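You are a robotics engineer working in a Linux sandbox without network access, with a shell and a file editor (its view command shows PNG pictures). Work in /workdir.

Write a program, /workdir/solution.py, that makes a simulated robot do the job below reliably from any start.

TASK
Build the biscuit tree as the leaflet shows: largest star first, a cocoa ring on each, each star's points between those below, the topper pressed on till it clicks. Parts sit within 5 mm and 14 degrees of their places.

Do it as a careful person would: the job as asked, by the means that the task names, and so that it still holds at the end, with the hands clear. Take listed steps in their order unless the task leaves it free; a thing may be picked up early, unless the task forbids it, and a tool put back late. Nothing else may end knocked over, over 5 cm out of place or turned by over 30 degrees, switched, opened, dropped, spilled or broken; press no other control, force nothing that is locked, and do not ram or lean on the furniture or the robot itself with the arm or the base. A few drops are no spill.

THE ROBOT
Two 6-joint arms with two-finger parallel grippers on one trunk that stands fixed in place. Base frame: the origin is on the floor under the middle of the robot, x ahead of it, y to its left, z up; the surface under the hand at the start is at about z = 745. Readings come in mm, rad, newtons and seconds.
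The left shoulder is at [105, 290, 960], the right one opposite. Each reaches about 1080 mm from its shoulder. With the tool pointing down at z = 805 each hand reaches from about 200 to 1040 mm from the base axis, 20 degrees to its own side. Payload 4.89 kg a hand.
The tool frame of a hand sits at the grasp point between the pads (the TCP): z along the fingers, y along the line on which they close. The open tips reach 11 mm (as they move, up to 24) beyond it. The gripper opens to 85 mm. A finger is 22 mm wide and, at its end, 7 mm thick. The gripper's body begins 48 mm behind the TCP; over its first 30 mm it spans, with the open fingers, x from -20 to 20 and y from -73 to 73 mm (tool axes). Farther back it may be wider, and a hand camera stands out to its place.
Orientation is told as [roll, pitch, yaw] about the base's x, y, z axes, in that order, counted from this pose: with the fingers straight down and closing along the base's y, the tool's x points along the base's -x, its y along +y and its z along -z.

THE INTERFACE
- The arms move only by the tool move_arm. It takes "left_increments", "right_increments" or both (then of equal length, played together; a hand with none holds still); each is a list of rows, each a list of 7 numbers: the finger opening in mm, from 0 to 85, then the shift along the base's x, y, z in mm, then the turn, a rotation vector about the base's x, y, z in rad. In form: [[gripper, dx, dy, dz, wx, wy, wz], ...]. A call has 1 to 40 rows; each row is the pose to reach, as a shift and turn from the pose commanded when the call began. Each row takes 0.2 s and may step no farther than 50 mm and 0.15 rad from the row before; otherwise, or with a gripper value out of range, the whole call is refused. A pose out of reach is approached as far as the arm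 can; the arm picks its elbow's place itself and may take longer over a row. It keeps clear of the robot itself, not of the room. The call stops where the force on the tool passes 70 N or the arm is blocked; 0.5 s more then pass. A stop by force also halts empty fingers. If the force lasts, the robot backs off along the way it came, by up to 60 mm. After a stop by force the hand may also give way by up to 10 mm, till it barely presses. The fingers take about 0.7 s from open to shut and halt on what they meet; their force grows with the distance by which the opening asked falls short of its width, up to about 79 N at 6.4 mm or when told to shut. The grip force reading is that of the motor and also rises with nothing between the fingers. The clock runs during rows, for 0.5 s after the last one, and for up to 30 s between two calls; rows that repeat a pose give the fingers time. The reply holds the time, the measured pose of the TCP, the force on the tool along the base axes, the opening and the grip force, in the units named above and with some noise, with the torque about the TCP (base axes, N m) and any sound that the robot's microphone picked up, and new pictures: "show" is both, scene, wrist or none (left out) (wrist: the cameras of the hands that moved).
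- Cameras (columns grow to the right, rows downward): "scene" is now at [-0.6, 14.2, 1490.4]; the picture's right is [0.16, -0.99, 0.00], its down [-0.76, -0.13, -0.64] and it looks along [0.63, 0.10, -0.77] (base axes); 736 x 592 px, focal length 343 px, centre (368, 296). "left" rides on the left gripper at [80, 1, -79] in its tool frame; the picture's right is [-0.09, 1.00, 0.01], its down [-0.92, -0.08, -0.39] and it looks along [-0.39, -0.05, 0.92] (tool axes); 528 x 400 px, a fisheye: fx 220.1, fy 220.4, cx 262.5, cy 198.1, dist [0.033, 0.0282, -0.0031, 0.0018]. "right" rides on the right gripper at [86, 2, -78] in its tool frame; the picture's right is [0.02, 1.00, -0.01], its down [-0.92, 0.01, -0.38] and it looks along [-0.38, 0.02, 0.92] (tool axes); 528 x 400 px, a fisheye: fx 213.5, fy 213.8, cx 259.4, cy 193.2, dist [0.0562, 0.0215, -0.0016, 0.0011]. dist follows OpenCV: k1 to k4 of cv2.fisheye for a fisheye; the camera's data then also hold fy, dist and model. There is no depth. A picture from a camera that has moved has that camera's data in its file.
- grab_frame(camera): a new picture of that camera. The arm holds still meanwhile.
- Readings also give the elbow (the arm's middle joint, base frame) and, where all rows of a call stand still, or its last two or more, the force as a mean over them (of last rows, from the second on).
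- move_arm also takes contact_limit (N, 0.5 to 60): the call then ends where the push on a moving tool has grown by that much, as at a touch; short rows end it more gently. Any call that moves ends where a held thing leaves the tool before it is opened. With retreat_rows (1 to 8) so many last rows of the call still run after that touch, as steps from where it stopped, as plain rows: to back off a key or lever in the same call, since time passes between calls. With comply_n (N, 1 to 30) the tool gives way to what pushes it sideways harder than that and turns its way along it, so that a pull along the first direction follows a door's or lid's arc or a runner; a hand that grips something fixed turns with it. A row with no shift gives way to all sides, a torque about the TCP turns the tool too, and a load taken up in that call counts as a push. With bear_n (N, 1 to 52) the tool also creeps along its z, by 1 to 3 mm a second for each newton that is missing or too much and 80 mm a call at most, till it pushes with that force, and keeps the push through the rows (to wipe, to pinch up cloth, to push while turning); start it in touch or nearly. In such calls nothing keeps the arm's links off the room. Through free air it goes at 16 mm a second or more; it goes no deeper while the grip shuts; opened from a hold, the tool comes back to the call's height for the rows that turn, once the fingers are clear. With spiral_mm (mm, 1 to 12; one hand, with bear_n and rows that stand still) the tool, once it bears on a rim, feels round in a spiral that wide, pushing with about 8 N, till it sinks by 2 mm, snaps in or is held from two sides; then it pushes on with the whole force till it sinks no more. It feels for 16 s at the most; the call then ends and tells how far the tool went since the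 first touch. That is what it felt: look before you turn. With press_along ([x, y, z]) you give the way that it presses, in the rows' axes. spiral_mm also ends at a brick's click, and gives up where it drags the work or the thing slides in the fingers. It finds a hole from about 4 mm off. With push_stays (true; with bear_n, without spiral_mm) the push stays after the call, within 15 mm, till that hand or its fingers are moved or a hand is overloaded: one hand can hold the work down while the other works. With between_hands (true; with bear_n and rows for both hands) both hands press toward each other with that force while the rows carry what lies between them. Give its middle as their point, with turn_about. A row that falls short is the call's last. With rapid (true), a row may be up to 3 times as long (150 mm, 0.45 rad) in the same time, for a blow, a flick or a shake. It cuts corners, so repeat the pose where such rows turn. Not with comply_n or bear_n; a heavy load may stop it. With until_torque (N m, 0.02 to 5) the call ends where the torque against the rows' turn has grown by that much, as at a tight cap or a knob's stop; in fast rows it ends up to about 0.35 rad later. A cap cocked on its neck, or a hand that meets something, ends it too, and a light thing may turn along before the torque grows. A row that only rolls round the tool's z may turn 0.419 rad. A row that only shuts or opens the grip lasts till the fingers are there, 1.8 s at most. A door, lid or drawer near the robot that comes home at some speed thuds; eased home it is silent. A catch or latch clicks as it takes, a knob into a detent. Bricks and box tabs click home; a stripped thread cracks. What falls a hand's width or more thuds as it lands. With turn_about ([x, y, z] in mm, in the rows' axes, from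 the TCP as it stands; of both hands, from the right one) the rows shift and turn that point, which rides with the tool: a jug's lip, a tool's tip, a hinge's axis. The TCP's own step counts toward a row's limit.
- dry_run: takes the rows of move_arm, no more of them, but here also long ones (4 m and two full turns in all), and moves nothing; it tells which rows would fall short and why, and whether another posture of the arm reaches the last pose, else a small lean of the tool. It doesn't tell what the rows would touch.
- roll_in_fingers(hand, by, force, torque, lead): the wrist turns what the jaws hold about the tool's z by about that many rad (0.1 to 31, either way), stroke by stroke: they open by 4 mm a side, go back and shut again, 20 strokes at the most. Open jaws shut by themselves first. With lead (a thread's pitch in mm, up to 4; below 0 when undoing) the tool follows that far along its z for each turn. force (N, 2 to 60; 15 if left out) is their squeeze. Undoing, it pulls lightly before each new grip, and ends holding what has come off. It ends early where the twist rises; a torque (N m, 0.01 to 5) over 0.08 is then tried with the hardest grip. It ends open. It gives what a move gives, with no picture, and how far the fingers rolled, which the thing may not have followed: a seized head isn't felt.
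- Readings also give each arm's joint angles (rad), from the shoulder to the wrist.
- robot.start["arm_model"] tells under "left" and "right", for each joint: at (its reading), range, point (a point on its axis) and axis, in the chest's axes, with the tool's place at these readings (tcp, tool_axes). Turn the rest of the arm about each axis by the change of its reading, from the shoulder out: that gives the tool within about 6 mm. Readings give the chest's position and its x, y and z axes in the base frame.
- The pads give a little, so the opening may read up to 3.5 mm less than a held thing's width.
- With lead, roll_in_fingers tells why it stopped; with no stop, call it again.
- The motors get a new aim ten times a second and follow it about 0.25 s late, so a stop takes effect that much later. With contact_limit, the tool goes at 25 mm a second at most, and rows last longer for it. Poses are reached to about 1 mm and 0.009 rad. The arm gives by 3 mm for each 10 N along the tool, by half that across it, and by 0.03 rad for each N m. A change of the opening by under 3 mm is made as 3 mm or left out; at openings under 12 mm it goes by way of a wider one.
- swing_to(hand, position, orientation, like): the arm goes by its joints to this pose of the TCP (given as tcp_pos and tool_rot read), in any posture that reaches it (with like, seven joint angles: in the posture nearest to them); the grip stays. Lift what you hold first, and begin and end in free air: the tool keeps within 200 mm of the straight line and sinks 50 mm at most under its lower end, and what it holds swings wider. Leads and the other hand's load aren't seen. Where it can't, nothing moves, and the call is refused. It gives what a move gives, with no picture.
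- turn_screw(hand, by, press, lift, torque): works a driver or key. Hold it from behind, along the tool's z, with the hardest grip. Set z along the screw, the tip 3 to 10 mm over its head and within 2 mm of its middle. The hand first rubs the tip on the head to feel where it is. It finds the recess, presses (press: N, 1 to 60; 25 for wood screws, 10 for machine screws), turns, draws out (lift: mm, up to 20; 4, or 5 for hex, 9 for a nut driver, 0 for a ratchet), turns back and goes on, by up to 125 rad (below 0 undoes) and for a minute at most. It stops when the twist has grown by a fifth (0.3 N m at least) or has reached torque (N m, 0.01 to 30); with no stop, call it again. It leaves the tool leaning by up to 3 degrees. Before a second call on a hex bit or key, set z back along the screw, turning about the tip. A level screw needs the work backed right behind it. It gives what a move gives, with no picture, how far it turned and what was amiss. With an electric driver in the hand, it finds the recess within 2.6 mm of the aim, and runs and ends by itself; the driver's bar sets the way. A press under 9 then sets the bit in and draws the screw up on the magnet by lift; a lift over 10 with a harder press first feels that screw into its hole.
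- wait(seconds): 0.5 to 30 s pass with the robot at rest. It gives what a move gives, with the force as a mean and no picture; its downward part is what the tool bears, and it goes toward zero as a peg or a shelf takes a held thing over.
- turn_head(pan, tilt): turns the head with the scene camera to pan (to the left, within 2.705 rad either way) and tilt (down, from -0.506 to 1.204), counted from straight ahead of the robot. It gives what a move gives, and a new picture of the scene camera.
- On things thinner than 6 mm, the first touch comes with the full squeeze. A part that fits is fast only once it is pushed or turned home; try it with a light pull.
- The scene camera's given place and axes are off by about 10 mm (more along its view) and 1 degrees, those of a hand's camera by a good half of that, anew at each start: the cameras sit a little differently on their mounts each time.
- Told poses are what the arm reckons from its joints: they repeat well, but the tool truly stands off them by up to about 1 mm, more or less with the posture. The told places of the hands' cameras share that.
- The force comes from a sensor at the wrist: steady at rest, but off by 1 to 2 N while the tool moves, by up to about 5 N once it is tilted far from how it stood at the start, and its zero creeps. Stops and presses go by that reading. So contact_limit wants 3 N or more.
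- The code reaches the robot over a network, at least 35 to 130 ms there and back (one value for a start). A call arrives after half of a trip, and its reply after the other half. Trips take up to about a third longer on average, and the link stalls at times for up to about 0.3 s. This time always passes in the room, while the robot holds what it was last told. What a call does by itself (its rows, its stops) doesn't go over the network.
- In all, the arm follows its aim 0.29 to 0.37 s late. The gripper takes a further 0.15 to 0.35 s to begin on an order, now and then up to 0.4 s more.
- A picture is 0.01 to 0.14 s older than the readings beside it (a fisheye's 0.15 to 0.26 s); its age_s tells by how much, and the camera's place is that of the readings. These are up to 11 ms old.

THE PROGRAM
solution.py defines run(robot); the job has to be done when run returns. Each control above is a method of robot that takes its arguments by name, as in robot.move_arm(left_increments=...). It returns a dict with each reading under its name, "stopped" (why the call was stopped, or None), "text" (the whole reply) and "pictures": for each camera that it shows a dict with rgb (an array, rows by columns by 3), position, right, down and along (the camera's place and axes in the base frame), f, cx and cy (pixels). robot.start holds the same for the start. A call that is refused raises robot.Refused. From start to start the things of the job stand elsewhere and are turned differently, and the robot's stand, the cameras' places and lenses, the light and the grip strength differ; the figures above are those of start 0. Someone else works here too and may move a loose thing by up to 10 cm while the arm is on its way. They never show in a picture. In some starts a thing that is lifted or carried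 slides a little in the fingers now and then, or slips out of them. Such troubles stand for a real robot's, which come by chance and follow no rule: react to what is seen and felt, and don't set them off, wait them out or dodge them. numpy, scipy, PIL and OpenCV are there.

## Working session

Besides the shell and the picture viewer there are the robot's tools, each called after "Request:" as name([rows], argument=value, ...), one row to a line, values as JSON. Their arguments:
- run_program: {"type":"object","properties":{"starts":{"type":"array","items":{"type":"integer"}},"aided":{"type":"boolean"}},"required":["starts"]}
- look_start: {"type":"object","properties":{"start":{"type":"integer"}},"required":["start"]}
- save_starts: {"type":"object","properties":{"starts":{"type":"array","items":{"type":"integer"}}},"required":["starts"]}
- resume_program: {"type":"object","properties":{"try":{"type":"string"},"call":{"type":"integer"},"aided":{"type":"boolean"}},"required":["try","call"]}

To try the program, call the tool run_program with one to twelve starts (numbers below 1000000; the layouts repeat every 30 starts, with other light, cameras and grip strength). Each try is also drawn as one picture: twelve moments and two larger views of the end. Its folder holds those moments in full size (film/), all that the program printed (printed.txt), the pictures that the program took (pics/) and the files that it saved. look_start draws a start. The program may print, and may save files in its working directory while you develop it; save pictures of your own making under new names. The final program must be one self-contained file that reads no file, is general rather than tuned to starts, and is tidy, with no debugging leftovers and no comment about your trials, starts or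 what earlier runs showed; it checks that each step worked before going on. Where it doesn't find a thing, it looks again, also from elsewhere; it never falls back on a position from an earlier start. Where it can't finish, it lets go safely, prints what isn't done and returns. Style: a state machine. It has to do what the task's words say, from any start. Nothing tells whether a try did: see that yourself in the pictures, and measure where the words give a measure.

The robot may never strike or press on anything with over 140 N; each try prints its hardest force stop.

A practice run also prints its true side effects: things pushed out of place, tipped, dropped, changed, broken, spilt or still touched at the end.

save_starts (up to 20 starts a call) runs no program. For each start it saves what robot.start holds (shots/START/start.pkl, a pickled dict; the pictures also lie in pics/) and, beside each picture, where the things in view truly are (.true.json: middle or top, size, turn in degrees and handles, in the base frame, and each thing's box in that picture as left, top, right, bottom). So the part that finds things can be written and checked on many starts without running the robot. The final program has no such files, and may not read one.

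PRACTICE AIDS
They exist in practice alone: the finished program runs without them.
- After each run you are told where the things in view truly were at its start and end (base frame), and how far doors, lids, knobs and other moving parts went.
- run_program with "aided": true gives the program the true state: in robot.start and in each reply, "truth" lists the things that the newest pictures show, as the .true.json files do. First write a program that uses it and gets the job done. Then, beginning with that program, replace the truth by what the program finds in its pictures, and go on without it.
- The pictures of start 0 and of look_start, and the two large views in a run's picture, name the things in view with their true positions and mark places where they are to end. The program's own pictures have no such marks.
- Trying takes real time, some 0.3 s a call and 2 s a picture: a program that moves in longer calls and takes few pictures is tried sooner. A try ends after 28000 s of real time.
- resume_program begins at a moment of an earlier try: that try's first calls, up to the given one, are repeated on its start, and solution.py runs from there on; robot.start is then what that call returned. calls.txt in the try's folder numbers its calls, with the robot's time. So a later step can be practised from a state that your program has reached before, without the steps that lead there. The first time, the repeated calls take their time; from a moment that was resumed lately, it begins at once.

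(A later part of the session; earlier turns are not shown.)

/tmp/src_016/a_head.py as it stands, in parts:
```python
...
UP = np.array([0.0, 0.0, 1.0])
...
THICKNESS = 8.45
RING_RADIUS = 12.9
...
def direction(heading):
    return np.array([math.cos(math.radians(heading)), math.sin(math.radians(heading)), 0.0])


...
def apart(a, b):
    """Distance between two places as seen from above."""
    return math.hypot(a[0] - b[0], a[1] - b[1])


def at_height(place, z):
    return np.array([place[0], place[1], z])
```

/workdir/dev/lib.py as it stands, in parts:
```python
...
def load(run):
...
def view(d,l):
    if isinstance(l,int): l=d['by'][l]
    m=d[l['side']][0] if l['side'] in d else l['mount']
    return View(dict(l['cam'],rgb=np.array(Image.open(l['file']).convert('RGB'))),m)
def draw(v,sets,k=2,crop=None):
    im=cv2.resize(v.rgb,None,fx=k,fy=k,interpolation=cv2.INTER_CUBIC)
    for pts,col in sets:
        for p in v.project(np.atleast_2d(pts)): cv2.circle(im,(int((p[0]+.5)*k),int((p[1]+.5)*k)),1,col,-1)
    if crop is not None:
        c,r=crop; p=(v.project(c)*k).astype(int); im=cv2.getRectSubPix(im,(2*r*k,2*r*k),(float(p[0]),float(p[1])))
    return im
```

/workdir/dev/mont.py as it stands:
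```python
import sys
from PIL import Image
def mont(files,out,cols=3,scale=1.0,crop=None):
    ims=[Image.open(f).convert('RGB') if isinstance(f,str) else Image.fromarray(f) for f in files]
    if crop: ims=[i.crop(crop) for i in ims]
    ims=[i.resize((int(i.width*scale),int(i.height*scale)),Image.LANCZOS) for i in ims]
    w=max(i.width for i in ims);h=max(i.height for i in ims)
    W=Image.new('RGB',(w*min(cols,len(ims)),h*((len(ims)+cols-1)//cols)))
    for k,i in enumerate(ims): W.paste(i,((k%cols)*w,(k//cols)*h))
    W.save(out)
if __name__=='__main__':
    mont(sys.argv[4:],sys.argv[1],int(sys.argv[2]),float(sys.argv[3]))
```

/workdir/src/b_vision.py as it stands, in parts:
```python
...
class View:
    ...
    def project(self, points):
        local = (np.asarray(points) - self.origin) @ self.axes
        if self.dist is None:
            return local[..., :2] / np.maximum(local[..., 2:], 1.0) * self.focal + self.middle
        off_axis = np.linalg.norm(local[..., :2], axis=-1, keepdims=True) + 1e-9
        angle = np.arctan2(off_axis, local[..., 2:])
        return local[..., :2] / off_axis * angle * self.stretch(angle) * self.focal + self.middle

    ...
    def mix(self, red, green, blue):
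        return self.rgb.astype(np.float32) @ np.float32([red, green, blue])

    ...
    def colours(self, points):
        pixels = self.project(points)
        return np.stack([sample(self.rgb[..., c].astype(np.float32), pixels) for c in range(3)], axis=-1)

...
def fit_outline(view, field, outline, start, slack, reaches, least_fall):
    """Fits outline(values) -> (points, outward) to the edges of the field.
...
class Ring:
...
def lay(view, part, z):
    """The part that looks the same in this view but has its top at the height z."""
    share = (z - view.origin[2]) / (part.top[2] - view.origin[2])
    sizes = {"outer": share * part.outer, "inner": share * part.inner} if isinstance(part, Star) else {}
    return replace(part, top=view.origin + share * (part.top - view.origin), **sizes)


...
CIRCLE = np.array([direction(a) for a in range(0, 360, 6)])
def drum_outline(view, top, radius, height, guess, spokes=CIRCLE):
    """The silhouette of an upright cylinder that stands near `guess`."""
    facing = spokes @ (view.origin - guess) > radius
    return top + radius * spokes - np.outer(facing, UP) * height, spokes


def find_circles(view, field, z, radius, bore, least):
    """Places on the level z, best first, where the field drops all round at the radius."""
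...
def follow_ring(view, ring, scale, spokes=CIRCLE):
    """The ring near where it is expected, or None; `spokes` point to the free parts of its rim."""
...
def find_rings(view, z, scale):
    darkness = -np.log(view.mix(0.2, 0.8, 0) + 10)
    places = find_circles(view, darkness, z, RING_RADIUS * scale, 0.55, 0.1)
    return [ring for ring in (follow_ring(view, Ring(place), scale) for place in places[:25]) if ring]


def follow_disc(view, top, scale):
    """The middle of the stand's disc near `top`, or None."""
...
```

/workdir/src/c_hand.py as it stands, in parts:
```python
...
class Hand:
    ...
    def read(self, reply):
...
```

View /workdir/v/a.png

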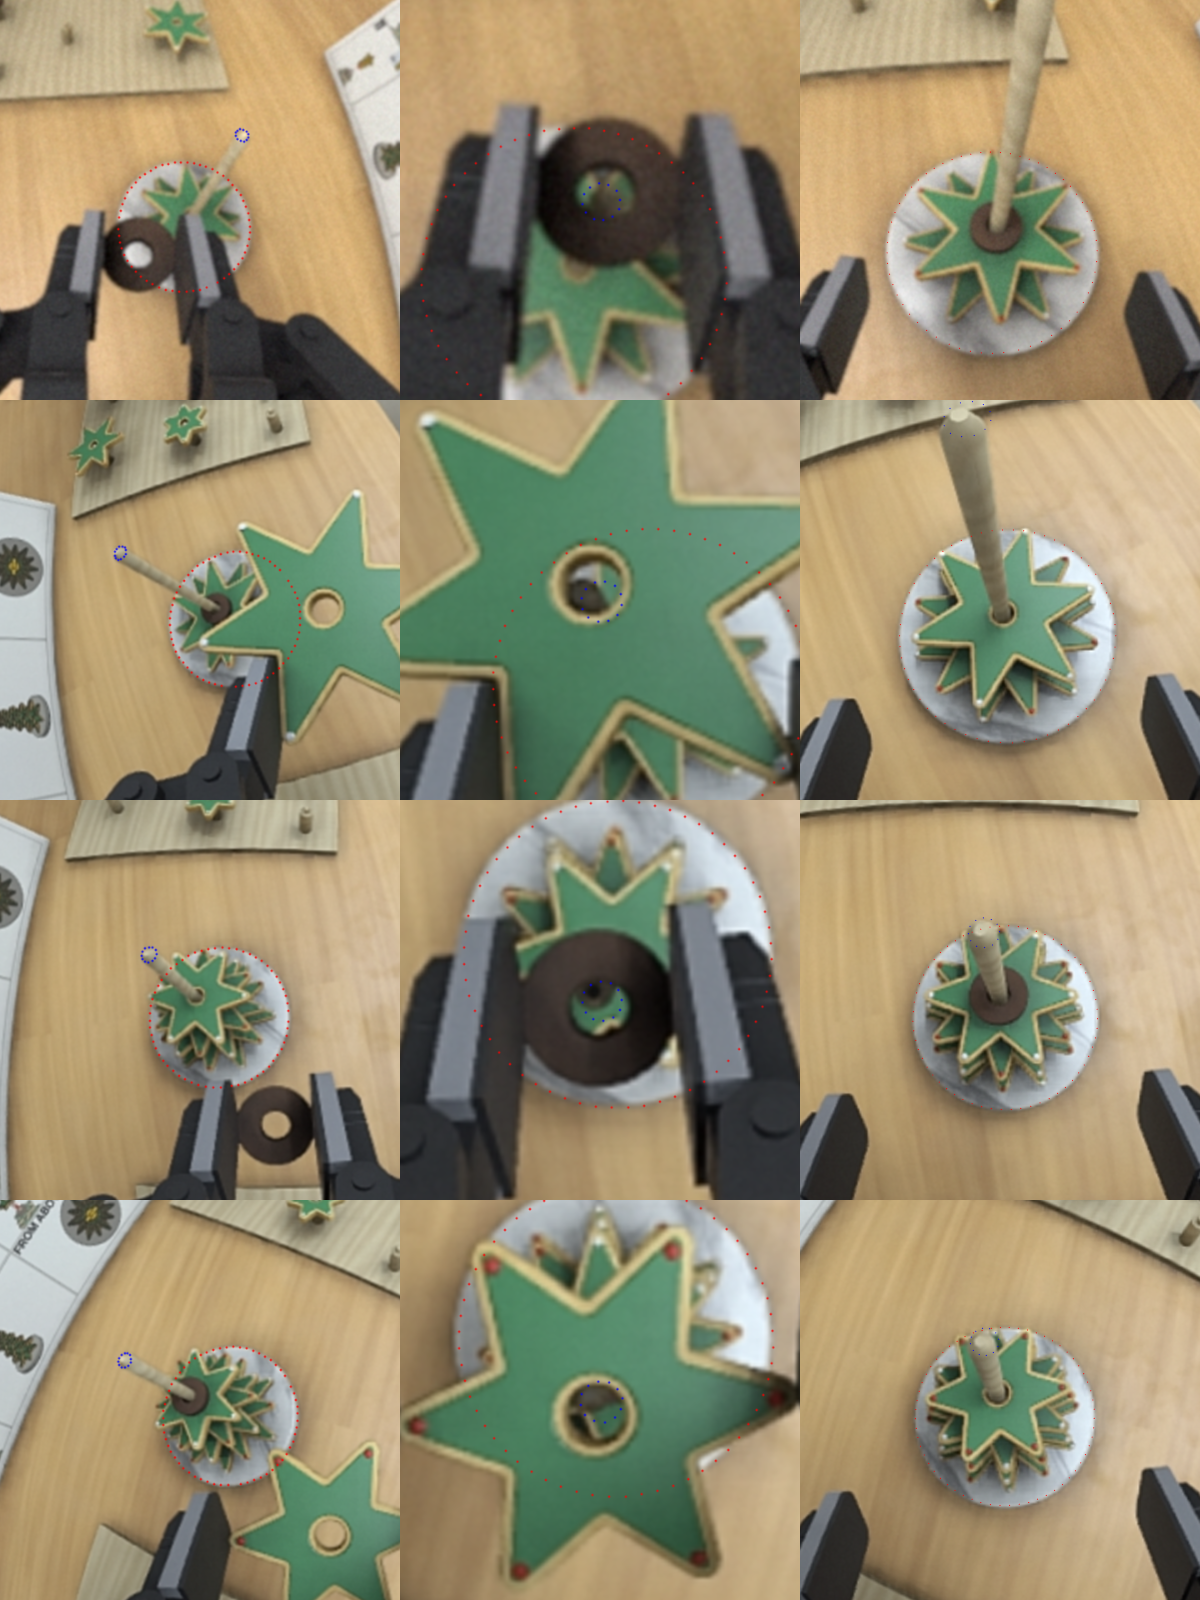

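```bash
cd /workdir && for r in runs/019_*; do echo $r $(grep " aim " $r/out.txt | grep disc | sed -n '1p;$p' | sed 's/.*disc//'); done
cat > dev/t23.py <<'E'
exec(open('dev/lib.py').read())
from multiprocessing import Pool
def one(run):
    d=load(run); s=d['scale']; z=d['rack']; out=[]
    rings=[]
    for l in d['log']:
        if l['tag']=='locate' and l['part'][0]=='Ring':
            r=follow_ring(view(d,l),Ring(**l['part'][1]),s)
            if r: rings.append((l['n'],r.top))
    for l in d['log']:
        if l['tag'] in('survey','search','find_topper'):
            v=view(d,l); there=[t for n,t in rings if n>l['n']]
            ok=lambda t: apart(t,v.origin)<1.3*(v.origin[2]-z)
            found=[r for r in find_rings(v,z,s if l['tag']!='survey' else 1.0) if ok(r.top)]
            for r in found: out.append((run,l['n'],l['tag'],'T' if any(apart(r.top,t)<6 for t in there) else 'F',r.top))
            for t in there:
                p=v.project(t)
                if ok(t) and 20<p[0]<508 and 20<p[1]<380 and not any(apart(r.top,t)<6 for r in found): out.append((run,l['n'],l['tag'],'M',t))
    return out
runs=[os.path.basename(r) for r in sorted(glob.glob('runs/019_*')+glob.glob('runs/016_*')) if os.path.exists(r+'/log.pkl')]
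R=sum(Pool(2).map(one,runs),[])
pickle.dump(R,open('v/rings.pkl','wb'))
from collections import Counter
for run in runs: print(run,sorted(Counter((r[2],r[3]) for r in R if r[0]==run).items()))
E
time python3 dev/t23.py
```

```text
runs/019_start30 [567.47 148.17 763.23] [568.12 147.62 763.23]
runs/019_start31 [605.32 82.11 762.33] [603.75 82.84 762.33]
runs/019_start32 [639.73 64.36 772.88] [639.53 65. 772.88]
runs/019_start33 [596.24 185.47 760.69] [585.93 191.41 760.69]
runs/019_start34 [619.44 -12.03 771.94] [621.18 -15.18 771.94]
runs/019_start35 [585.2 -34.86 762.04] [585.66 -35.3 762.04]
runs/019_start36 [660.18 -63.73 773.91] [659.51 -64.75 773.91]
runs/019_start37 [609.5 19.96 757.3 ] [609.76 21.79 757.3 ]
runs/019_start38 [510.93 158.22 757.19] [509.8 157.36 757.19]
runs/019_start39 [652.33 20.98 755.01] [652.36 21.05 755.01]
runs/019_start40 [639.2 74.53 759.61] [640.14 73.76 759.61]
runs/019_start41 [616.21 -80.21 767.74] [615.04 -82.72 767.74]
016_start0 [(('search', 'F'), 142), (('survey', 'F'), 52)]
016_start10 [(('survey', 'M'), 1), (('survey', 'T'), 53)]
016_start11 [(('survey', 'M'), 2), (('survey', 'T'), 52)]
016_start2 [(('find_topper', 'F'), 1), (('survey', 'F'), 1), (('survey', 'M'), 1), (('survey', 'T'), 52)]
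016_start3 [(('find_topper', 'F'), 4), (('survey', 'F'), 1), (('survey', 'M'), 1), (('survey', 'T'), 53)]
016_start4 [(('find_topper', 'F'), 17), (('survey', 'F'), 1), (('survey', 'M'), 3), (('survey', 'T'), 49)]
016_start6 [(('search', 'F'), 134), (('survey', 'F'), 50)]
016_start9 [(('find_topper', 'F'), 1), (('survey', 'M'), 1), (('survey', 'T'), 53)]
019_start30 [(('find_topper', 'F'), 2), (('survey', 'F'), 1), (('survey', 'M'), 2), (('survey', 'T'), 52)]
019_start31 [(('survey', 'F'), 1), (('survey', 'M'), 4), (('survey', 'T'), 50)]
019_start32 [(('search', 'F'), 3), (('search', 'M'), 3), (('search', 'T'), 3), (('survey', 'F'), 1), (('survey', 'M'), 15), (('survey', 'T'), 31)]
019_start33 [(('survey', 'F'), 2), (('survey', 'M'), 3), (('survey', 'T'), 51)]
019_start34 [(('find_topper', 'F'), 2), (('survey', 'F'), 1), (('survey', 'M'), 1), (('survey', 'T'), 50)]
019_start35 [(('find_topper', 'F'), 1), (('survey', 'M'), 1), (('survey', 'T'), 52)]
019_start36 [(('survey', 'M'), 2), (('survey', 'T'), 52)]
019_start37 [(('find_topper', 'F'), 1), (('search', 'F'), 15), (('search', 'M'), 5), (('search', 'T'), 25), (('survey', 'F'), 1), (('survey', 'M'), 2), (('survey', 'T'), 51)]
019_start38 [(('search', 'F'), 2), (('search', 'M'), 4), (('search', 'T'), 17), (('survey', 'F'), 4), (('survey', 'M'), 5), (('survey', 'T'), 49)]
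019_start39 [(('find_topper', 'F'), 3), (('search', 'F'), 4), (('search', 'M'), 2), (('search', 'T'), 16), (('survey', 'F'), 3), (('survey', 'M'), 2), (('survey', 'T'), 53)]
019_start40 [(('survey', 'M'), 2), (('survey', 'T'), 52)]
019_start41 [(('survey', 'M'), 3), (('survey', 'T'), 51)]
real	2m9.076s
user	3m57.432s
sys	0m4.102s
```

```bash
cd /workdir && cat > dev/t24.py <<'E'
exec(open('dev/lib.py').read())
R=pickle.load(open('v/rings.pkl','rb'))
R=[r for r in R if r[0] not in('016_start0','016_start6')]
D={}
for kind in 'FM':
    ims=[]
    for run,n,tag,k,t in R:
        if k!=kind: continue
        if run not in D: D[run]=load(run)
        d=D[run]; v=view(d,n)
        im=draw(v,[(t+RING_RADIUS*d['scale']*CIRCLE[::5],(255,0,0))],3,(t,26))
        cv2.putText(im,run[2]+'_'+run[9:]+' %d'%n,(2,12),0,0.4,(0,0,255),1)
        ims.append(im)
    mont(ims[:80],'v/%s.png'%kind,10)
E
python3 dev/t24.py
```

```text
(no output)
```

View /workdir/v/F.png

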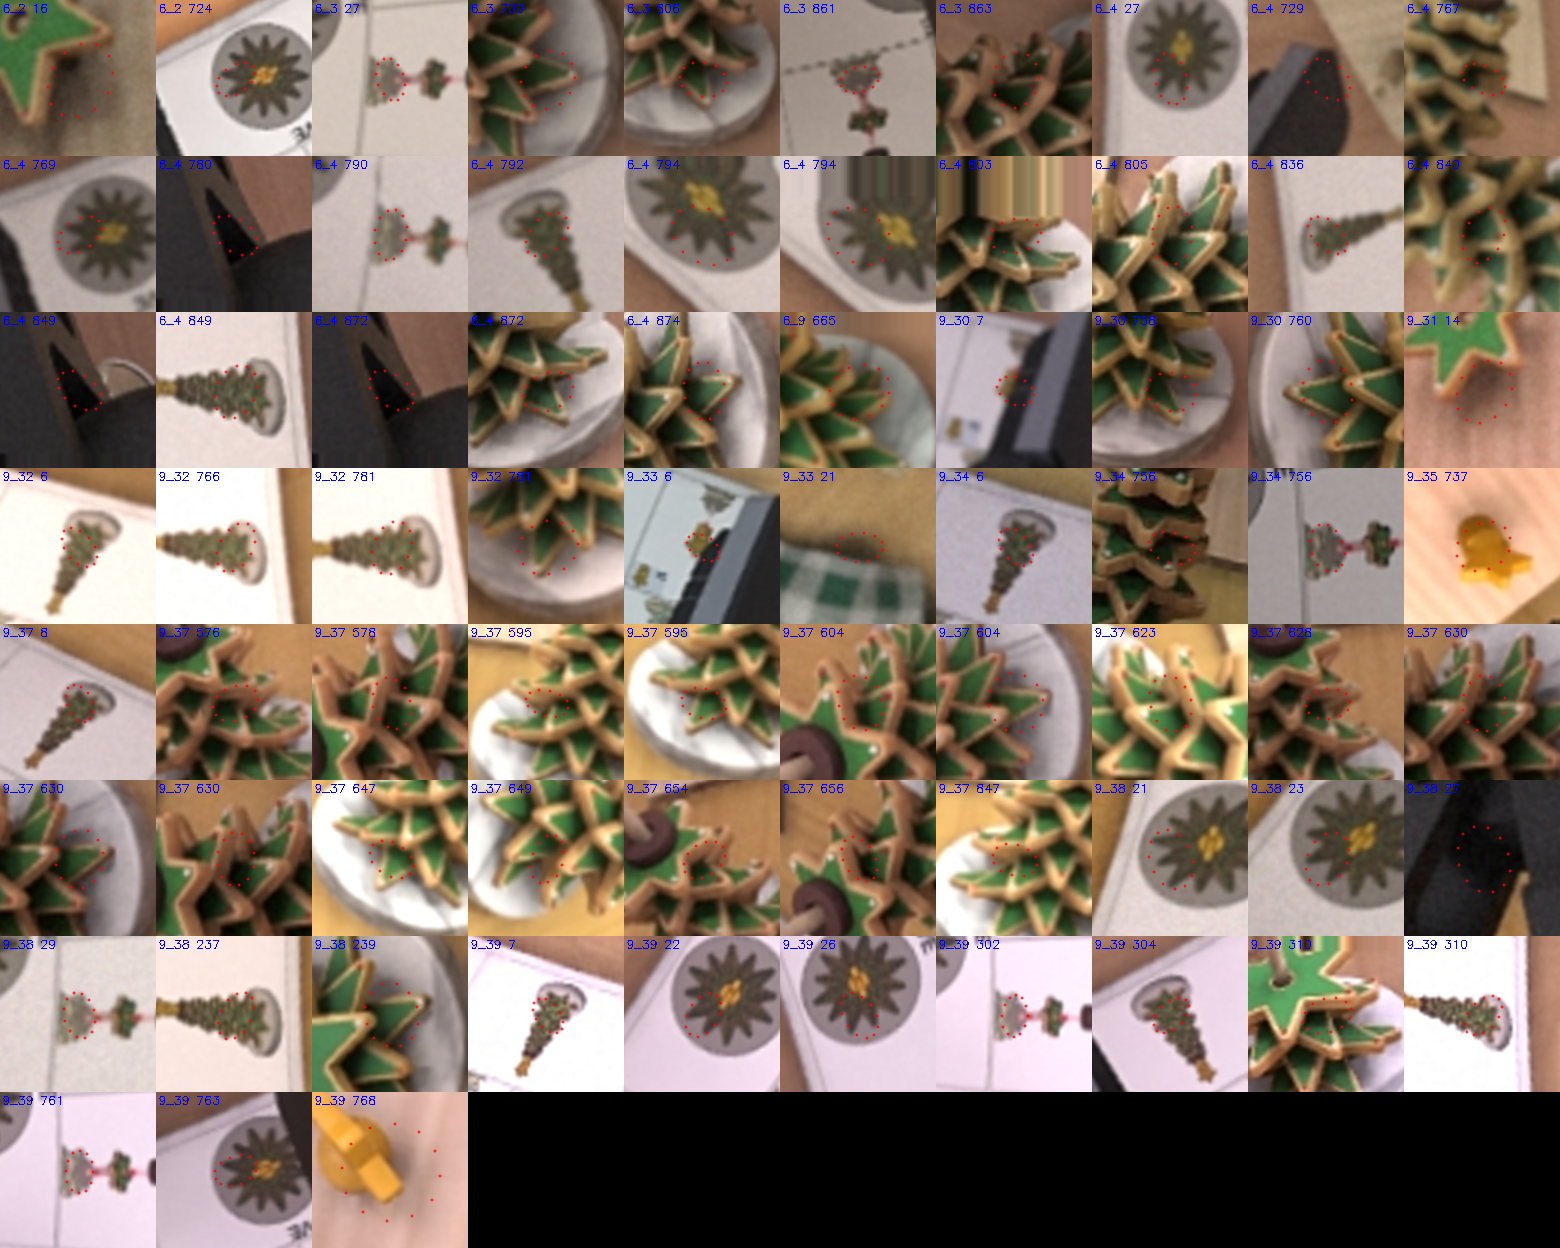

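View /workdir/v/M.png

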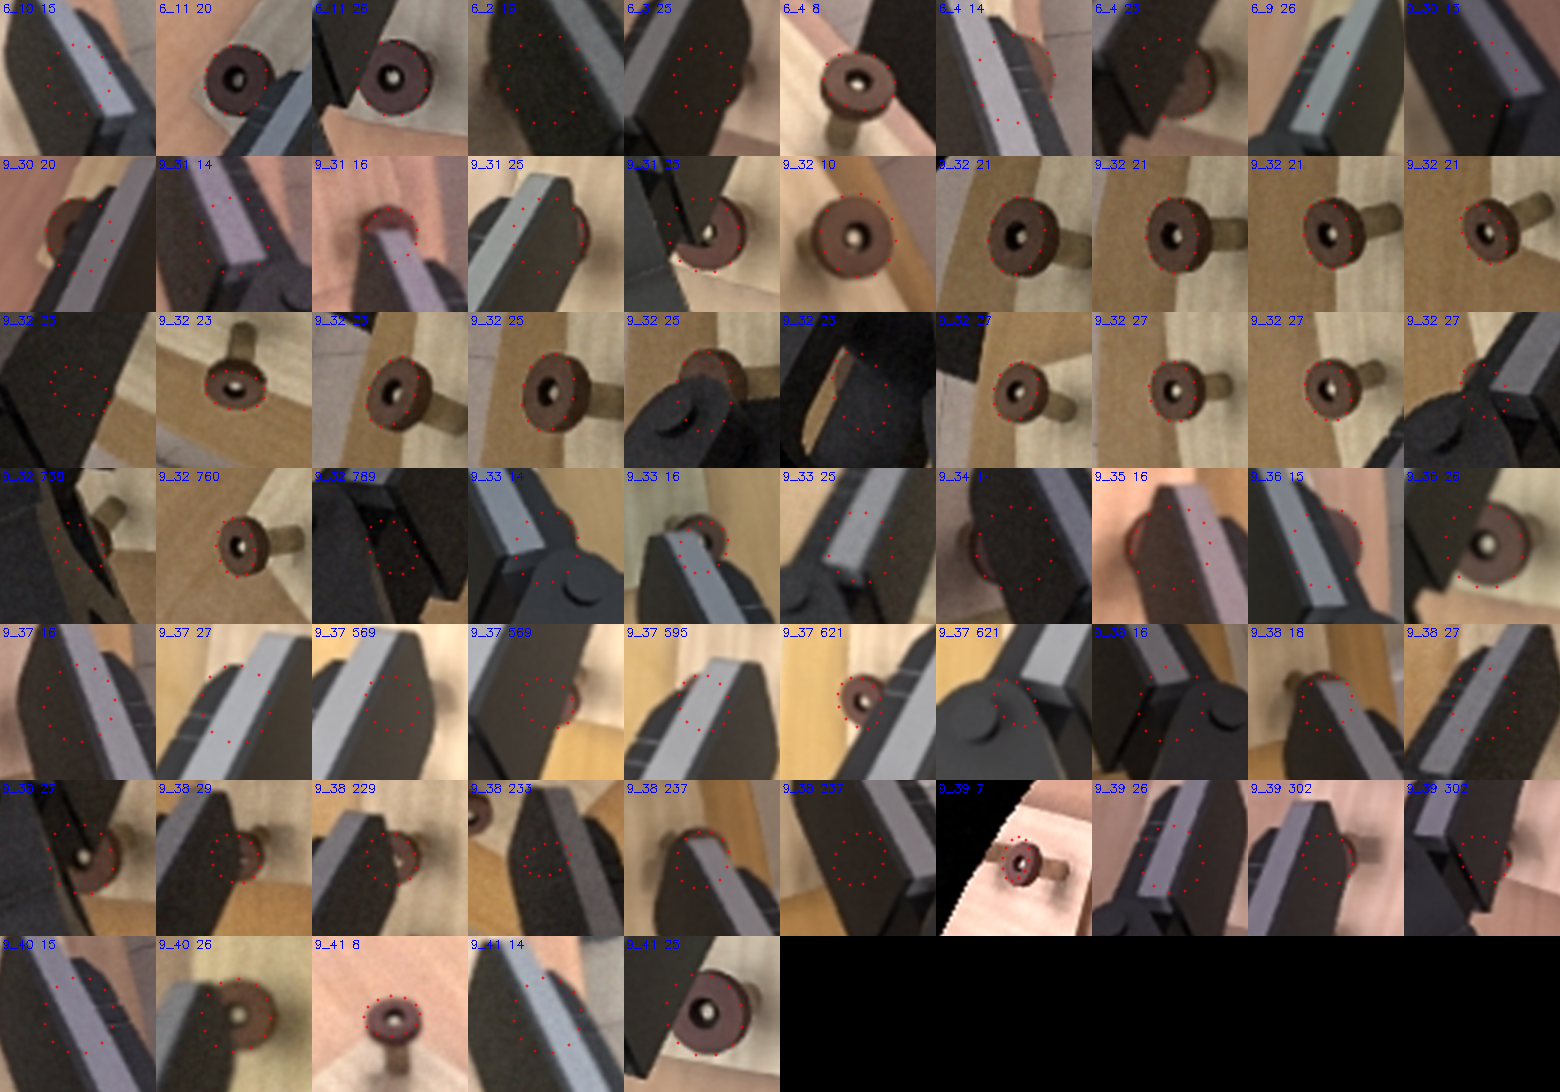

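```bash
cd /workdir && cat > dev/t25.py <<'E'
exec(open('dev/lib.py').read())
from multiprocessing import Pool
def feats(view,place,scale,spokes=CIRCLE):
    def outline(values): return drum_outline(view, at_height(values, place[2]), values[2], THICKNESS * scale, place, spokes)
    radius = RING_RADIUS * scale; out=[]
    for field in (view.mix(-0.4, -0.6, 0), view.mix(0.7, -1, 0)):
        values, share = fit_outline(view, field, outline, [*place[:2], radius], [5, 5, 1], (5, 3, 1.5), 5)
        top=at_height(values,place[2])
        face,around=(view.colours(top + s * radius * CIRCLE) for s in (0.72,1.7))
        out.append(dict(top=top,share=share,rad=values[2]/radius,face=face,around=around))
    return out
def one(run):
    d=load(run); s=d['scale']; z=d['rack']; out=[]
    rings=[]
    for l in d['log']:
        if l['tag']=='locate' and l['part'][0]=='Ring':
            v=view(d,l); r=follow_ring(v,Ring(**l['part'][1]),s)
            if r: rings.append((l['n'],r.top)); out.append((run,l['n'],'locate','T',feats(v,l['part'][1]['top'],s)))
        if l['tag'] in('take','aim') and l['part'][0]=='Ring':
            v=view(d,l); out.append((run,l['n'],'held','T',feats(v,l['part'][1]['top'],s,CIRCLE[abs(CIRCLE @ direction(l['heading'])) > 0.55])))
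    for l in d['log']:
        if l['tag'] in('survey','search','find_topper'):
            v=view(d,l); there=[t for n,t in rings if n>l['n']]
            sc=s if l['tag']!='survey' else 1.0
            darkness = -np.log(v.mix(0.2, 0.8, 0) + 10)
            for zz in ((z,) if l['tag']=='survey' else (z,z-29*s)):
              for p in find_circles(v, darkness, zz, RING_RADIUS * sc, 0.55, 0.1)[:25]:
                if apart(p,v.origin)<1.3*(v.origin[2]-zz):
                    t=any(apart(lay(v,Ring(p),z).top,t)<8 for t in there)
                    if zz==z or not t: out.append((run,l['n'],l['tag'],'T' if t else 'F',feats(v,p,sc)))
    return out
runs=[os.path.basename(r) for r in sorted(glob.glob('runs/019_*')+glob.glob('runs/016_*')) if os.path.exists(r+'/log.pkl') and r not in('runs/016_start0','runs/016_start6')]
R=sum(Pool(2).map(one,runs),[])
pickle.dump(R,open('v/ringf.pkl','wb'))
E
time python3 dev/t25.py
cat > dev/t26.py <<'E'
exec(open('dev/lib.py').read())
R=pickle.load(open('v/ringf.pkl','rb'))
def F(f):
    face,ar=f['face'],f['around']; rg=face[:,0]/(face[:,1]+1); g=face[:,1]
    return dict(share=f['share'],rad=f['rad'],rg50=np.median(rg),rg15=np.percentile(rg,15),dark=np.percentile(g,65)/np.percentile(ar[:,1],85),
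      cv=(np.percentile(g,85)-np.percentile(g,15))/np.percentile(ar[:,1],85), rough=np.mean(np.abs(g-np.roll(g,5)))/(np.median(g)+10))
for grp,sel in (('far T',lambda r:r[3]=='T' and r[2] in('survey','search')),('locate',lambda r:r[2]=='locate'),('held',lambda r:r[2]=='held'),('F',lambda r:r[3]=='F' and r[4][0]['share']>.55 and abs(r[4][0]['rad']-1)<.2)):
    X=[F(r[4][0]) for r in R if sel(r)]; print(grp,len(X))
    for k in X[0]: print('   ',k,np.percentile([x[k] for x in X],[0,1,5,25,50,75,95,99,100]))
E
python3 dev/t26.py
```

```text
far T 978
    share [0.3  0.37 0.68 1.   1.   1.   1.   1.   1.  ]
    rad [0.69 0.78 0.94 0.97 0.99 1.01 1.03 1.05 1.16]
    rg50 [1.07 1.21 1.25 1.32 1.39 1.44 1.61 1.66 1.68]
    rg15 [0.95 1.04 1.23 1.3  1.37 1.41 1.59 1.62 1.64]
    dark [0.3  0.34 0.37 0.39 0.4  0.43 0.47 0.55 0.61]
    cv [0.01 0.02 0.02 0.03 0.04 0.05 0.09 0.27 0.61]
    rough [0.01 0.02 0.02 0.02 0.03 0.03 0.06 0.25 0.41]
locate 162
    share [0.93 0.97 0.98 1.   1.   1.   1.   1.   1.  ]
    rad [0.99 0.99 1.   1.01 1.01 1.02 1.03 1.03 1.03]
    rg50 [1.2  1.21 1.27 1.31 1.39 1.43 1.62 1.66 1.69]
    rg15 [1.19 1.2  1.24 1.29 1.37 1.41 1.59 1.63 1.65]
    dark [0.34 0.35 0.36 0.38 0.38 0.39 0.41 0.42 0.43]
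    cv [0.01 0.01 0.02 0.03 0.04 0.04 0.05 0.05 0.06]
    rough [0.01 0.01 0.02 0.02 0.03 0.03 0.04 0.05 0.05]
held 501
    share [0.66 0.79 0.89 0.97 1.   1.   1.   1.   1.  ]
    rad [0.98 0.99 0.99 1.   1.01 1.01 1.02 1.03 1.03]
    rg50 [1.15 1.15 1.21 1.26 1.32 1.37 1.55 1.57 1.61]
    rg15 [1.13 1.13 1.16 1.22 1.28 1.32 1.5  1.53 1.53]
    dark [0.22 0.23 0.25 0.29 0.31 0.35 0.41 0.43 0.44]
    cv [0.04 0.06 0.09 0.2  0.24 0.27 0.31 0.33 0.35]
    rough [0.05 0.06 0.08 0.13 0.14 0.15 0.17 0.17 0.18]
F 624
    share [0.57 0.57 0.57 0.58 0.62 0.68 0.8  0.85 1.  ]
    rad [0.8  0.8  0.81 0.84 0.9  0.97 1.09 1.18 1.2 ]
    rg50 [0.55 0.56 0.61 0.96 1.08 1.18 1.4  1.53 1.58]
    rg15 [0.46 0.51 0.53 0.63 0.74 0.99 1.2  1.46 1.55]
    dark [0.19 0.23 0.3  0.47 0.54 0.59 0.69 0.79 0.88]
    cv [0.03 0.04 0.06 0.15 0.31 0.4  0.55 0.67 0.76]
    rough [0.02 0.03 0.05 0.12 0.2  0.26 0.35 0.41 0.5 ]
real	2m13.271s
user	4m7.162s
sys	0m4.801s
```

```bash
cd /workdir && cat >> dev/t26.py <<'E'
print()
def test(name,ok):
    T=[r for r in R if r[3]=='T' and r[2] in('survey','search')]; Fa=[r for r in R if r[3]=='F']
    print(name,'T',sum(any(ok(F(f)) for f in r[4]) for r in T),'/',len(T),'F',[(r[0],r[1]) for r in Fa if any(ok(F(f)) for f in r[4])][:8],sum(any(ok(F(f)) for f in r[4]) for r in Fa))
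test('old',lambda x:x['share']>.55 and abs(x['rad']-1)<.09 and x['rg50']>1.08 and x['dark']<.8)
for sh in (.55,.7,.8):
  for ro in (.1,.14):
    test(f'{sh} {ro}',lambda x:x['share']>sh and abs(x['rad']-1)<.18 and x['rg50']>1.0 and x['dark']<.62 and x['rough']<ro)
E
python3 dev/t26.py | tail -8
cat > dev/t27.py <<'E'
exec(open('dev/lib.py').read())
for run in sorted(glob.glob('runs/019_*')):
    d=load(os.path.basename(run)); s=d['scale']; X=[[],[]]
    for l in d['log']:
        if l['tag']=='check':
            seat=l['disc']+UP*THICKNESS*s*(l['k']+1)
            r,g,_=np.median(view(d,l).colours(seat+.72*RING_RADIUS*s*CIRCLE),axis=0); X[l['k']%2].append(r/g)
    print(run,np.sort(X[0]),np.sort(X[1]))
E
python3 dev/t27.py
```

```text
old T 962 / 978 F [('016_start11', 655), ('016_start2', 16), ('016_start2', 724), ('016_start2', 724), ('016_start3', 27), ('016_start3', 700), ('016_start3', 700), ('016_start3', 806)] 129
0.55 0.1 T 957 / 978 F [('016_start10', 694), ('016_start10', 694), ('016_start3', 861), ('016_start3', 868), ('016_start4', 19), ('016_start4', 727), ('016_start4', 790), ('016_start4', 792)] 41
0.55 0.14 T 959 / 978 F [('016_start10', 7), ('016_start10', 694), ('016_start10', 694), ('016_start11', 7), ('016_start3', 27), ('016_start3', 861), ('016_start3', 868), ('016_start4', 19)] 61
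0.7 0.1 T 943 / 978 F [('016_start9', 665), ('019_start30', 762), ('019_start30', 762), ('019_start32', 23), ('019_start32', 762), ('019_start32', 791), ('019_start34', 25), ('019_start37', 27)] 14
0.7 0.14 T 943 / 978 F [('016_start9', 665), ('019_start30', 762), ('019_start30', 762), ('019_start32', 23), ('019_start32', 762), ('019_start32', 791), ('019_start34', 25), ('019_start37', 27)] 14
0.8 0.1 T 928 / 978 F [('019_start32', 23), ('019_start32', 762), ('019_start32', 791), ('019_start37', 27), ('019_start39', 9)] 5
0.8 0.14 T 928 / 978 F [('019_start32', 23), ('019_start32', 762), ('019_start32', 791), ('019_start37', 27), ('019_start39', 9)] 5
runs/019_start30 [0.66 0.66 0.67 0.67 0.68 0.69 0.7  0.7  0.74] [1.36 1.37 1.37 1.37 1.45 1.45 1.45 1.46 1.47]
runs/019_start31 [0.61 0.62 0.62 0.62 0.64 0.64 0.64 0.65 0.67] [1.39 1.39 1.39 1.39 1.4  1.65 1.66 1.67 1.69]
runs/019_start32 [0.62 0.62 0.63 0.65 0.65 0.73 0.75 0.77 0.77] [0.66 0.77 1.32 1.32 1.33 1.33 1.33 1.4  1.4  1.4  1.41]
runs/019_start33 [0.64 0.64 0.64 0.65 0.65 0.65 0.65 0.71 0.72] [1.2  1.2  1.21 1.21 1.25 1.26 1.27 1.27 1.28]
runs/019_start34 [0.59 0.6  0.61 0.62 0.63 0.64 0.65 0.67 0.68] [1.42 1.43 1.44 1.46 1.46 1.46 1.49 1.49 1.5 ]
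runs/019_start35 [0.67 0.68 0.68 0.7  0.71 0.73 0.73 0.77 0.77] [1.6  1.6  1.6  1.6  1.61 1.62 1.62 1.64 1.64]
runs/019_start36 [0.66 0.67 0.68 0.7  0.7  0.7  0.74 0.74 0.75] [1.25 1.25 1.26 1.26 1.26 1.31 1.31 1.32 1.32]
runs/019_start37 [0.6  0.61 0.61 0.62 0.62 0.67 0.68 0.72 0.77 1.34 1.34 1.35 1.36 1.36] [1.37 1.38 1.38 1.39 1.39 1.5  1.51 1.52 1.52]
runs/019_start38 [0.64 0.65 0.65 0.67 0.69 0.7  0.72 0.73 0.77] [0.68 1.39 1.4  1.4  1.4  1.41 1.42 1.42 1.42 1.43]
runs/019_start39 [0.65 0.66 0.66 0.66 0.67 0.69 0.69 0.7  0.77] [0.68 1.5  1.5  1.51 1.51 1.51 1.51 1.52 1.52 1.53]
runs/019_start40 [0.58 0.58 0.59 0.61 0.61 0.64 0.64 0.68 0.73] [1.36 1.38 1.39 1.39 1.39 1.39 1.41 1.41 1.43]
runs/019_start41 [0.62 0.63 0.64 0.64 0.65 0.67 0.68 0.69 0.71] [1.31 1.31 1.32 1.32 1.32 1.36 1.38 1.41 1.41]
```

```bash
cd /workdir && cat > dev/t28.py <<'E'
exec(open('dev/lib.py').read())
for run in sorted(glob.glob('runs/019_*')):
    d=load(os.path.basename(run)); s=d['scale']; X={'left':[],'right':[]}; rows=[]
    for k in range(18):
        A=[l for l in d['log'] if l['k']==k and l['tag']=='aim']; C=[l for l in d['log'] if l['k']==k and l['tag']=='check'][-1]
        a=C['disc']; c=follow_disc(view(d,C),a,s)
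        if c is None: continue
        h=C['heading']; X[C['side']].append([(c-a)@direction(h),(c-a)@direction(h+90)])
        rows.append((k,C['side'],a[:2],c[:2]))
    print(run,*[(k,np.median(x,axis=0),np.std(x,axis=0),d[k][0][:3],np.degrees(d[k][0][3:])) for k,x in X.items()],sep='\n   ')
    if run.endswith('33'):
        for r in rows: print(r)
E
python3 dev/t28.py | sed 's/array//g'
```

```text
runs/019_start30
   ('left', ([-0.25, -0.05]), ([0.25, 0.22]), ([  1.79,   1.09, -14.36]), ([0.02, 0.23, 0.08]))
   ('right', ([-0.15, -0.1 ]), ([0.16, 0.23]), ([ 2.17, -0.9 ,  6.11]), ([-0.31, -0.35,  0.33]))
runs/019_start31
   ('left', ([-0.84, -0.28]), ([0.47, 0.22]), ([5.38, 1.32, 3.03]), ([-0.24,  0.42,  0.16]))
   ('right', ([-0.32, -0.21]), ([0.39, 0.26]), ([-5.67,  4.44,  0.02]), ([-0.33, -0.71,  0.43]))
runs/019_start32
   ('left', ([-0.16, -0.21]), ([0.32, 0.36]), ([-1.57, -5.1 ,  2.13]), ([-0.7 ,  0.11, -0.21]))
   ('right', ([-0.41, -0.04]), ([0.47, 0.33]), ([-0.35,  8.3 , 11.35]), ([ 0.46, -0.07,  0.27]))
runs/019_start33
   ('left', ([-0.5, -0. ]), ([0.44, 0.43]), ([ 4.57, -2.5 ,  8.19]), ([-0.02, -0.15, -0.39]))
   ('right', ([-0.04, -0.21]), ([0.36, 0.25]), ([-4.99,  2.98,  2.09]), ([ 0.4 , -0.17,  0.38]))
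(0, 'left', ([596.24, 185.47]), ([595.33, 185.31]))
(1, 'right', ([594.73, 184.21]), ([595.27, 183.89]))
(2, 'left', ([595.  , 185.17]), ([595.22, 184.77]))
(3, 'right', ([594.6 , 184.71]), ([594.88, 183.94]))
(4, 'left', ([591.74, 186.32]), ([592. , 186.5]))
(5, 'left', ([590.96, 186.95]), ([591.21, 187.9 ]))
(6, 'right', ([591.12, 187.47]), ([591.2 , 187.44]))
(7, 'right', ([590.94, 188.06]), ([591.24, 187.47]))
(8, 'right', ([590.63, 187.68]), ([591.15, 187.55]))
(9, 'left', ([590.14, 189.03]), ([589.98, 189.45]))
(10, 'left', ([588.22, 189.31]), ([587.91, 190.32]))
(11, 'right', ([588.04, 189.85]), ([587.88, 189.82]))
(12, 'right', ([588.25, 189.32]), ([588.17, 189.62]))
(13, 'left', ([587.35, 190.15]), ([586.8 , 190.94]))
(14, 'right', ([586.74, 190.49]), ([587.09, 191.03]))
(15, 'right', ([586.76, 190.43]), ([586.93, 190.45]))
(16, 'right', ([586.7 , 190.75]), ([586.94, 190.73]))
(17, 'left', ([585.93, 191.41]), ([585.47, 191.98]))
runs/019_start34
   ('left', ([-0.03, -0.02]), ([0.27, 0.2 ]), ([-3.67,  2.65,  5.17]), ([ 0.06,  0.43, -0.15]))
   ('right', ([-0.07, -0.05]), ([0.24, 0.2 ]), ([0.76, 0.65, 9.83]), ([-0.07, -0.31,  0.24]))
runs/019_start35
   ('left', ([-0.13, -0.15]), ([0.28, 0.28]), ([ 5.25, -2.18,  2.94]), ([-0.25,  0.77, -0.29]))
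   ('right', ([-0.18, -0.02]), ([0.24, 0.12]), ([-4.67, -3.98, -0.42]), ([-0.15, -0.59, -0.75]))
runs/019_start36
   ('left', ([-0.4, -0.2]), ([0.3, 0.2]), ([ 0.08,  3.39, -9.14]), ([0.5 , 0.06, 0.78]))
   ('right', ([ 0.2 , -0.17]), ([0.25, 0.27]), ([ 4.59, -0.39, -5.88]), ([-0.17, -0.2 , -0.26]))
runs/019_start37
   ('left', ([-0.69,  0.06]), ([0.29, 0.18]), ([ 1.56, -3.45,  4.53]), ([-0.06, -0.14, -0.35]))
   ('right', ([-0.56,  0.05]), ([0.21, 0.22]), ([-3.6 ,  3.31, 16.19]), ([ 0.48, -0.14, -0.25]))
runs/019_start38
   ('left', ([-0.34,  0.12]), ([0.17, 0.2 ]), ([-1.58, -2.66, -2.68]), ([-0.36,  0.28, -0.25]))
   ('right', ([ 0. , -0.2]), ([0.21, 0.22]), ([ 4.57, -4.46, -6.31]), ([ 0.94,  0.11, -0.25]))
runs/019_start39
   ('left', ([-0.  ,  0.01]), ([0.24, 0.3 ]), ([-6.98,  0.39, -5.43]), ([-0.13,  0.02, -0.64]))
   ('right', ([-0.6 ,  0.14]), ([0.4 , 0.24]), ([  4.87,  -3.1 , -12.9 ]), ([-0.67,  0.32,  0.32]))
runs/019_start40
   ('left', ([-0.26, -0.19]), ([0.28, 0.19]), ([3.41, 1.06, 7.54]), ([-0.11, -0.07,  0.52]))
   ('right', ([-0.27, -0.17]), ([0.31, 0.23]), ([-0.72,  3.12,  4.67]), ([-0.39,  0.35,  0.04]))
runs/019_start41
   ('left', ([-0.37, -0.06]), ([0.23, 0.19]), ([ 4.2 , -2.64,  1.08]), ([-0.2 ,  0.01, -0.43]))
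   ('right', ([ 0.11, -0.03]), ([0.23, 0.28]), ([-0.47, -3.81,  3.09]), ([ 0.54,  0.08, -0.1 ]))
```

```bash
cd /workdir && grep -E "CHOOSE [0-9]|located|go error" runs/019_start33/out.txt | cut -c1-90; grep pinch runs/019_start33/out.txt | cut -c1-50; ls runs/019_start33
```

```text
  51.2 #27 CHOOSE 0 Star [499.6 419.9 788. ] yaw 47.5 sl [0. 0.]
  68.4 #32   located Star [499.8 419.2 788. ] yaw 47.4 sl [0. 0.] 
 114.0 #57 CHOOSE 1 Ring [502.4   1.3 785.7] yaw 53.3 sl [0. 0.]
 123.7 #62   located Ring [501.6   1.2 785.7] yaw 53.3 sl [0. 0.] 
 166.6 #87 CHOOSE 2 Star [626.3 542.  788. ] yaw 52.2 sl [0. 0.]
 179.0 #94   located Star [628.5 543.  788. ] yaw 52.4 sl [0. 0.] 
 221.2 #117 CHOOSE 3 Ring [495.9 -54.7 785.7] yaw 53.3 sl [0. 0.]
 230.9 #122   located Ring [495.1 -54.9 785.7] yaw 53.3 sl [0. 0.] 
 276.8 #149 CHOOSE 4 Star [624.3 406.1 788. ] yaw 17.1 sl [0. 0.]
 288.2 #156   located Star [626.4 404.3 788. ] yaw 17.0 sl [0. 0.] 
 334.4 #183 CHOOSE 5 Ring [407.1 373.8 788. ] yaw 57.8 sl [0. 0.]
 340.8 #187   located Ring [404.4 371.1 788. ] yaw 57.8 sl [0. 0.] 
 382.0 #212 CHOOSE 6 Star [704.5 -56.9 785.7] yaw 51.5 sl [0. 0.]
 393.3 #219   located Star [704.5 -56.  785.7] yaw 51.5 sl [0. 0.] 
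 445.9 #250 CHOOSE 7 Ring [ 489.3 -110.8  785.7] yaw 53.3 sl [0. 0.]
 452.5 #254   located Ring [ 488.8 -110.9  785.7] yaw 53.3 sl [0. 0.] 
 497.0 #281 CHOOSE 8 Star [ 583.1 -126.   785.7] yaw 49.5 sl [0. 0.]
 503.4 #285   located Star [ 583.3 -126.4  785.7] yaw 49.6 sl [0. 0.] 
 553.8 #316 CHOOSE 9 Ring [410.9 473.2 788. ] yaw 57.8 sl [0. 0.]
 561.9 #321   located Ring [408.6 472.8 788. ] yaw 57.8 sl [0. 0.] 
 605.0 #348 CHOOSE 10 Star [503.6 560.3 788. ] yaw 40.2 sl [0. 0.]
 611.8 #352   located Star [503.5 561.1 788. ] yaw 40.4 sl [0. 0.] 
 656.7 #379    go error left [ 0.27 -0.44  1.47] [-1.4 -0.8  0.1]
 661.8 #383 CHOOSE 11 Ring [ 483.  -166.7  785.7] yaw 53.3 sl [0. 0.]
 669.7 #388   located Ring [ 482.7 -167.3  785.7] yaw 53.3 sl [0. 0.] 
 709.3 #413 CHOOSE 12 Star [592.  -25.2 785.7] yaw 24.5 sl [0. 0.]
 714.9 #417   located Star [591.5 -24.8 785.7] yaw 24.6 sl [0. 0.] 
 777.4 #458 CHOOSE 13 Ring [413.1 532.3 788. ] yaw 57.8 sl [0. 0.]
 785.9 #463   located Ring [412.2 533.2 788. ] yaw 57.8 sl [0. 0.] 
 828.1 #490 CHOOSE 14 Star [ 696.8 -162.8  785.7] yaw 9.9 sl [0. 0.]
 835.8 #495   located Star [ 697.7 -162.3  785.7] yaw 10.3 sl [0. 0.] 
 917.9 #548 CHOOSE 15 Ring [ 476.3 -222.4  785.7] yaw 53.3 sl [0. 0.]
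 924.6 #552   located Ring [ 476.7 -223.5  785.7] yaw 53.3 sl [0. 0.] 
 966.2 #579 CHOOSE 16 Star [ 683.1 -239.8  785.7] yaw 21.6 sl [0. 0.]
 972.9 #583   located Star [ 684.2 -240.1  785.7] yaw 21.2 sl [0. 0.] 
1041.5 #628 CHOOSE 17 Ring [415.3 591.4 788. ] yaw 57.8 sl [0. 0.]
1049.8 #633   located Ring [414.9 593.4 788. ] yaw 57.8 sl [0. 0.] 
1090.3 #660 CHOOSE 18 Ring [414.9 593.4 788. ] yaw 57.8 sl [0. 0.]
1160.8 #697    go error right [-0.59 -0.13  4.23] [-0.1 -0.6  1.8]
1167.2 #702    go error right [ 0.92 -0.04 10.84] [-0.4 -0.3  2.1]
  84.7 #42   pinch 0 left h 271 w 51.4 +0.98/+1.1:
 142.7 #74   pinch 1 right h 61 w 24.3 -0.60/+0.0:
 191.7 #102   pinch 2 left h 275 w 47.8 +0.30/+0.8
 253.1 #136   pinch 3 right h 61 w 24.3 -0.70/+0.0
 306.7 #168   pinch 4 left h 275 w 44.5 -0.07/+0.6
 359.6 #199   pinch 5 left h 245 w 24.3 -0.70/+0.0
 418.3 #235   pinch 6 right h 52 w 68.4 -0.05/+0.7
 474.8 #268   pinch 7 right h 61 w 24.3 +0.18/+0.0
 528.6 #301   pinch 8 right h 80 w 69.0 +3.40/+3.3
 583.9 #335   pinch 9 left h 245 w 24.3 -0.70/+0.0
 637.4 #368   pinch 10 left h 250 w 61.2 +3.25/+4.
 688.5 #400   pinch 11 right h 106 w 24.3 -0.12/+0
 754.7 #443   pinch 12 right h 55 w 54.8 -0.42/-0.
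 808.2 #477   pinch 13 left h 290 w 24.3 +0.00/+0.
 895.1 #533   pinch 14 right h 100 w 48.1 -0.47/-0
 946.7 #566   pinch 15 right h 106 w 24.3 -0.24/+0
1020.0 #613   pinch 16 right h 51 w 41.5 -0.35/+0.
1072.1 #647   pinch 17 left h 290 w 24.3 +0.18/+0.
1144.8 #690   pinch 18 right h 38 w 20.5 +0.91/+0.
calls.txt
film
film.png
log.pkl
out.txt
pics
printed.txt
solution.py
```

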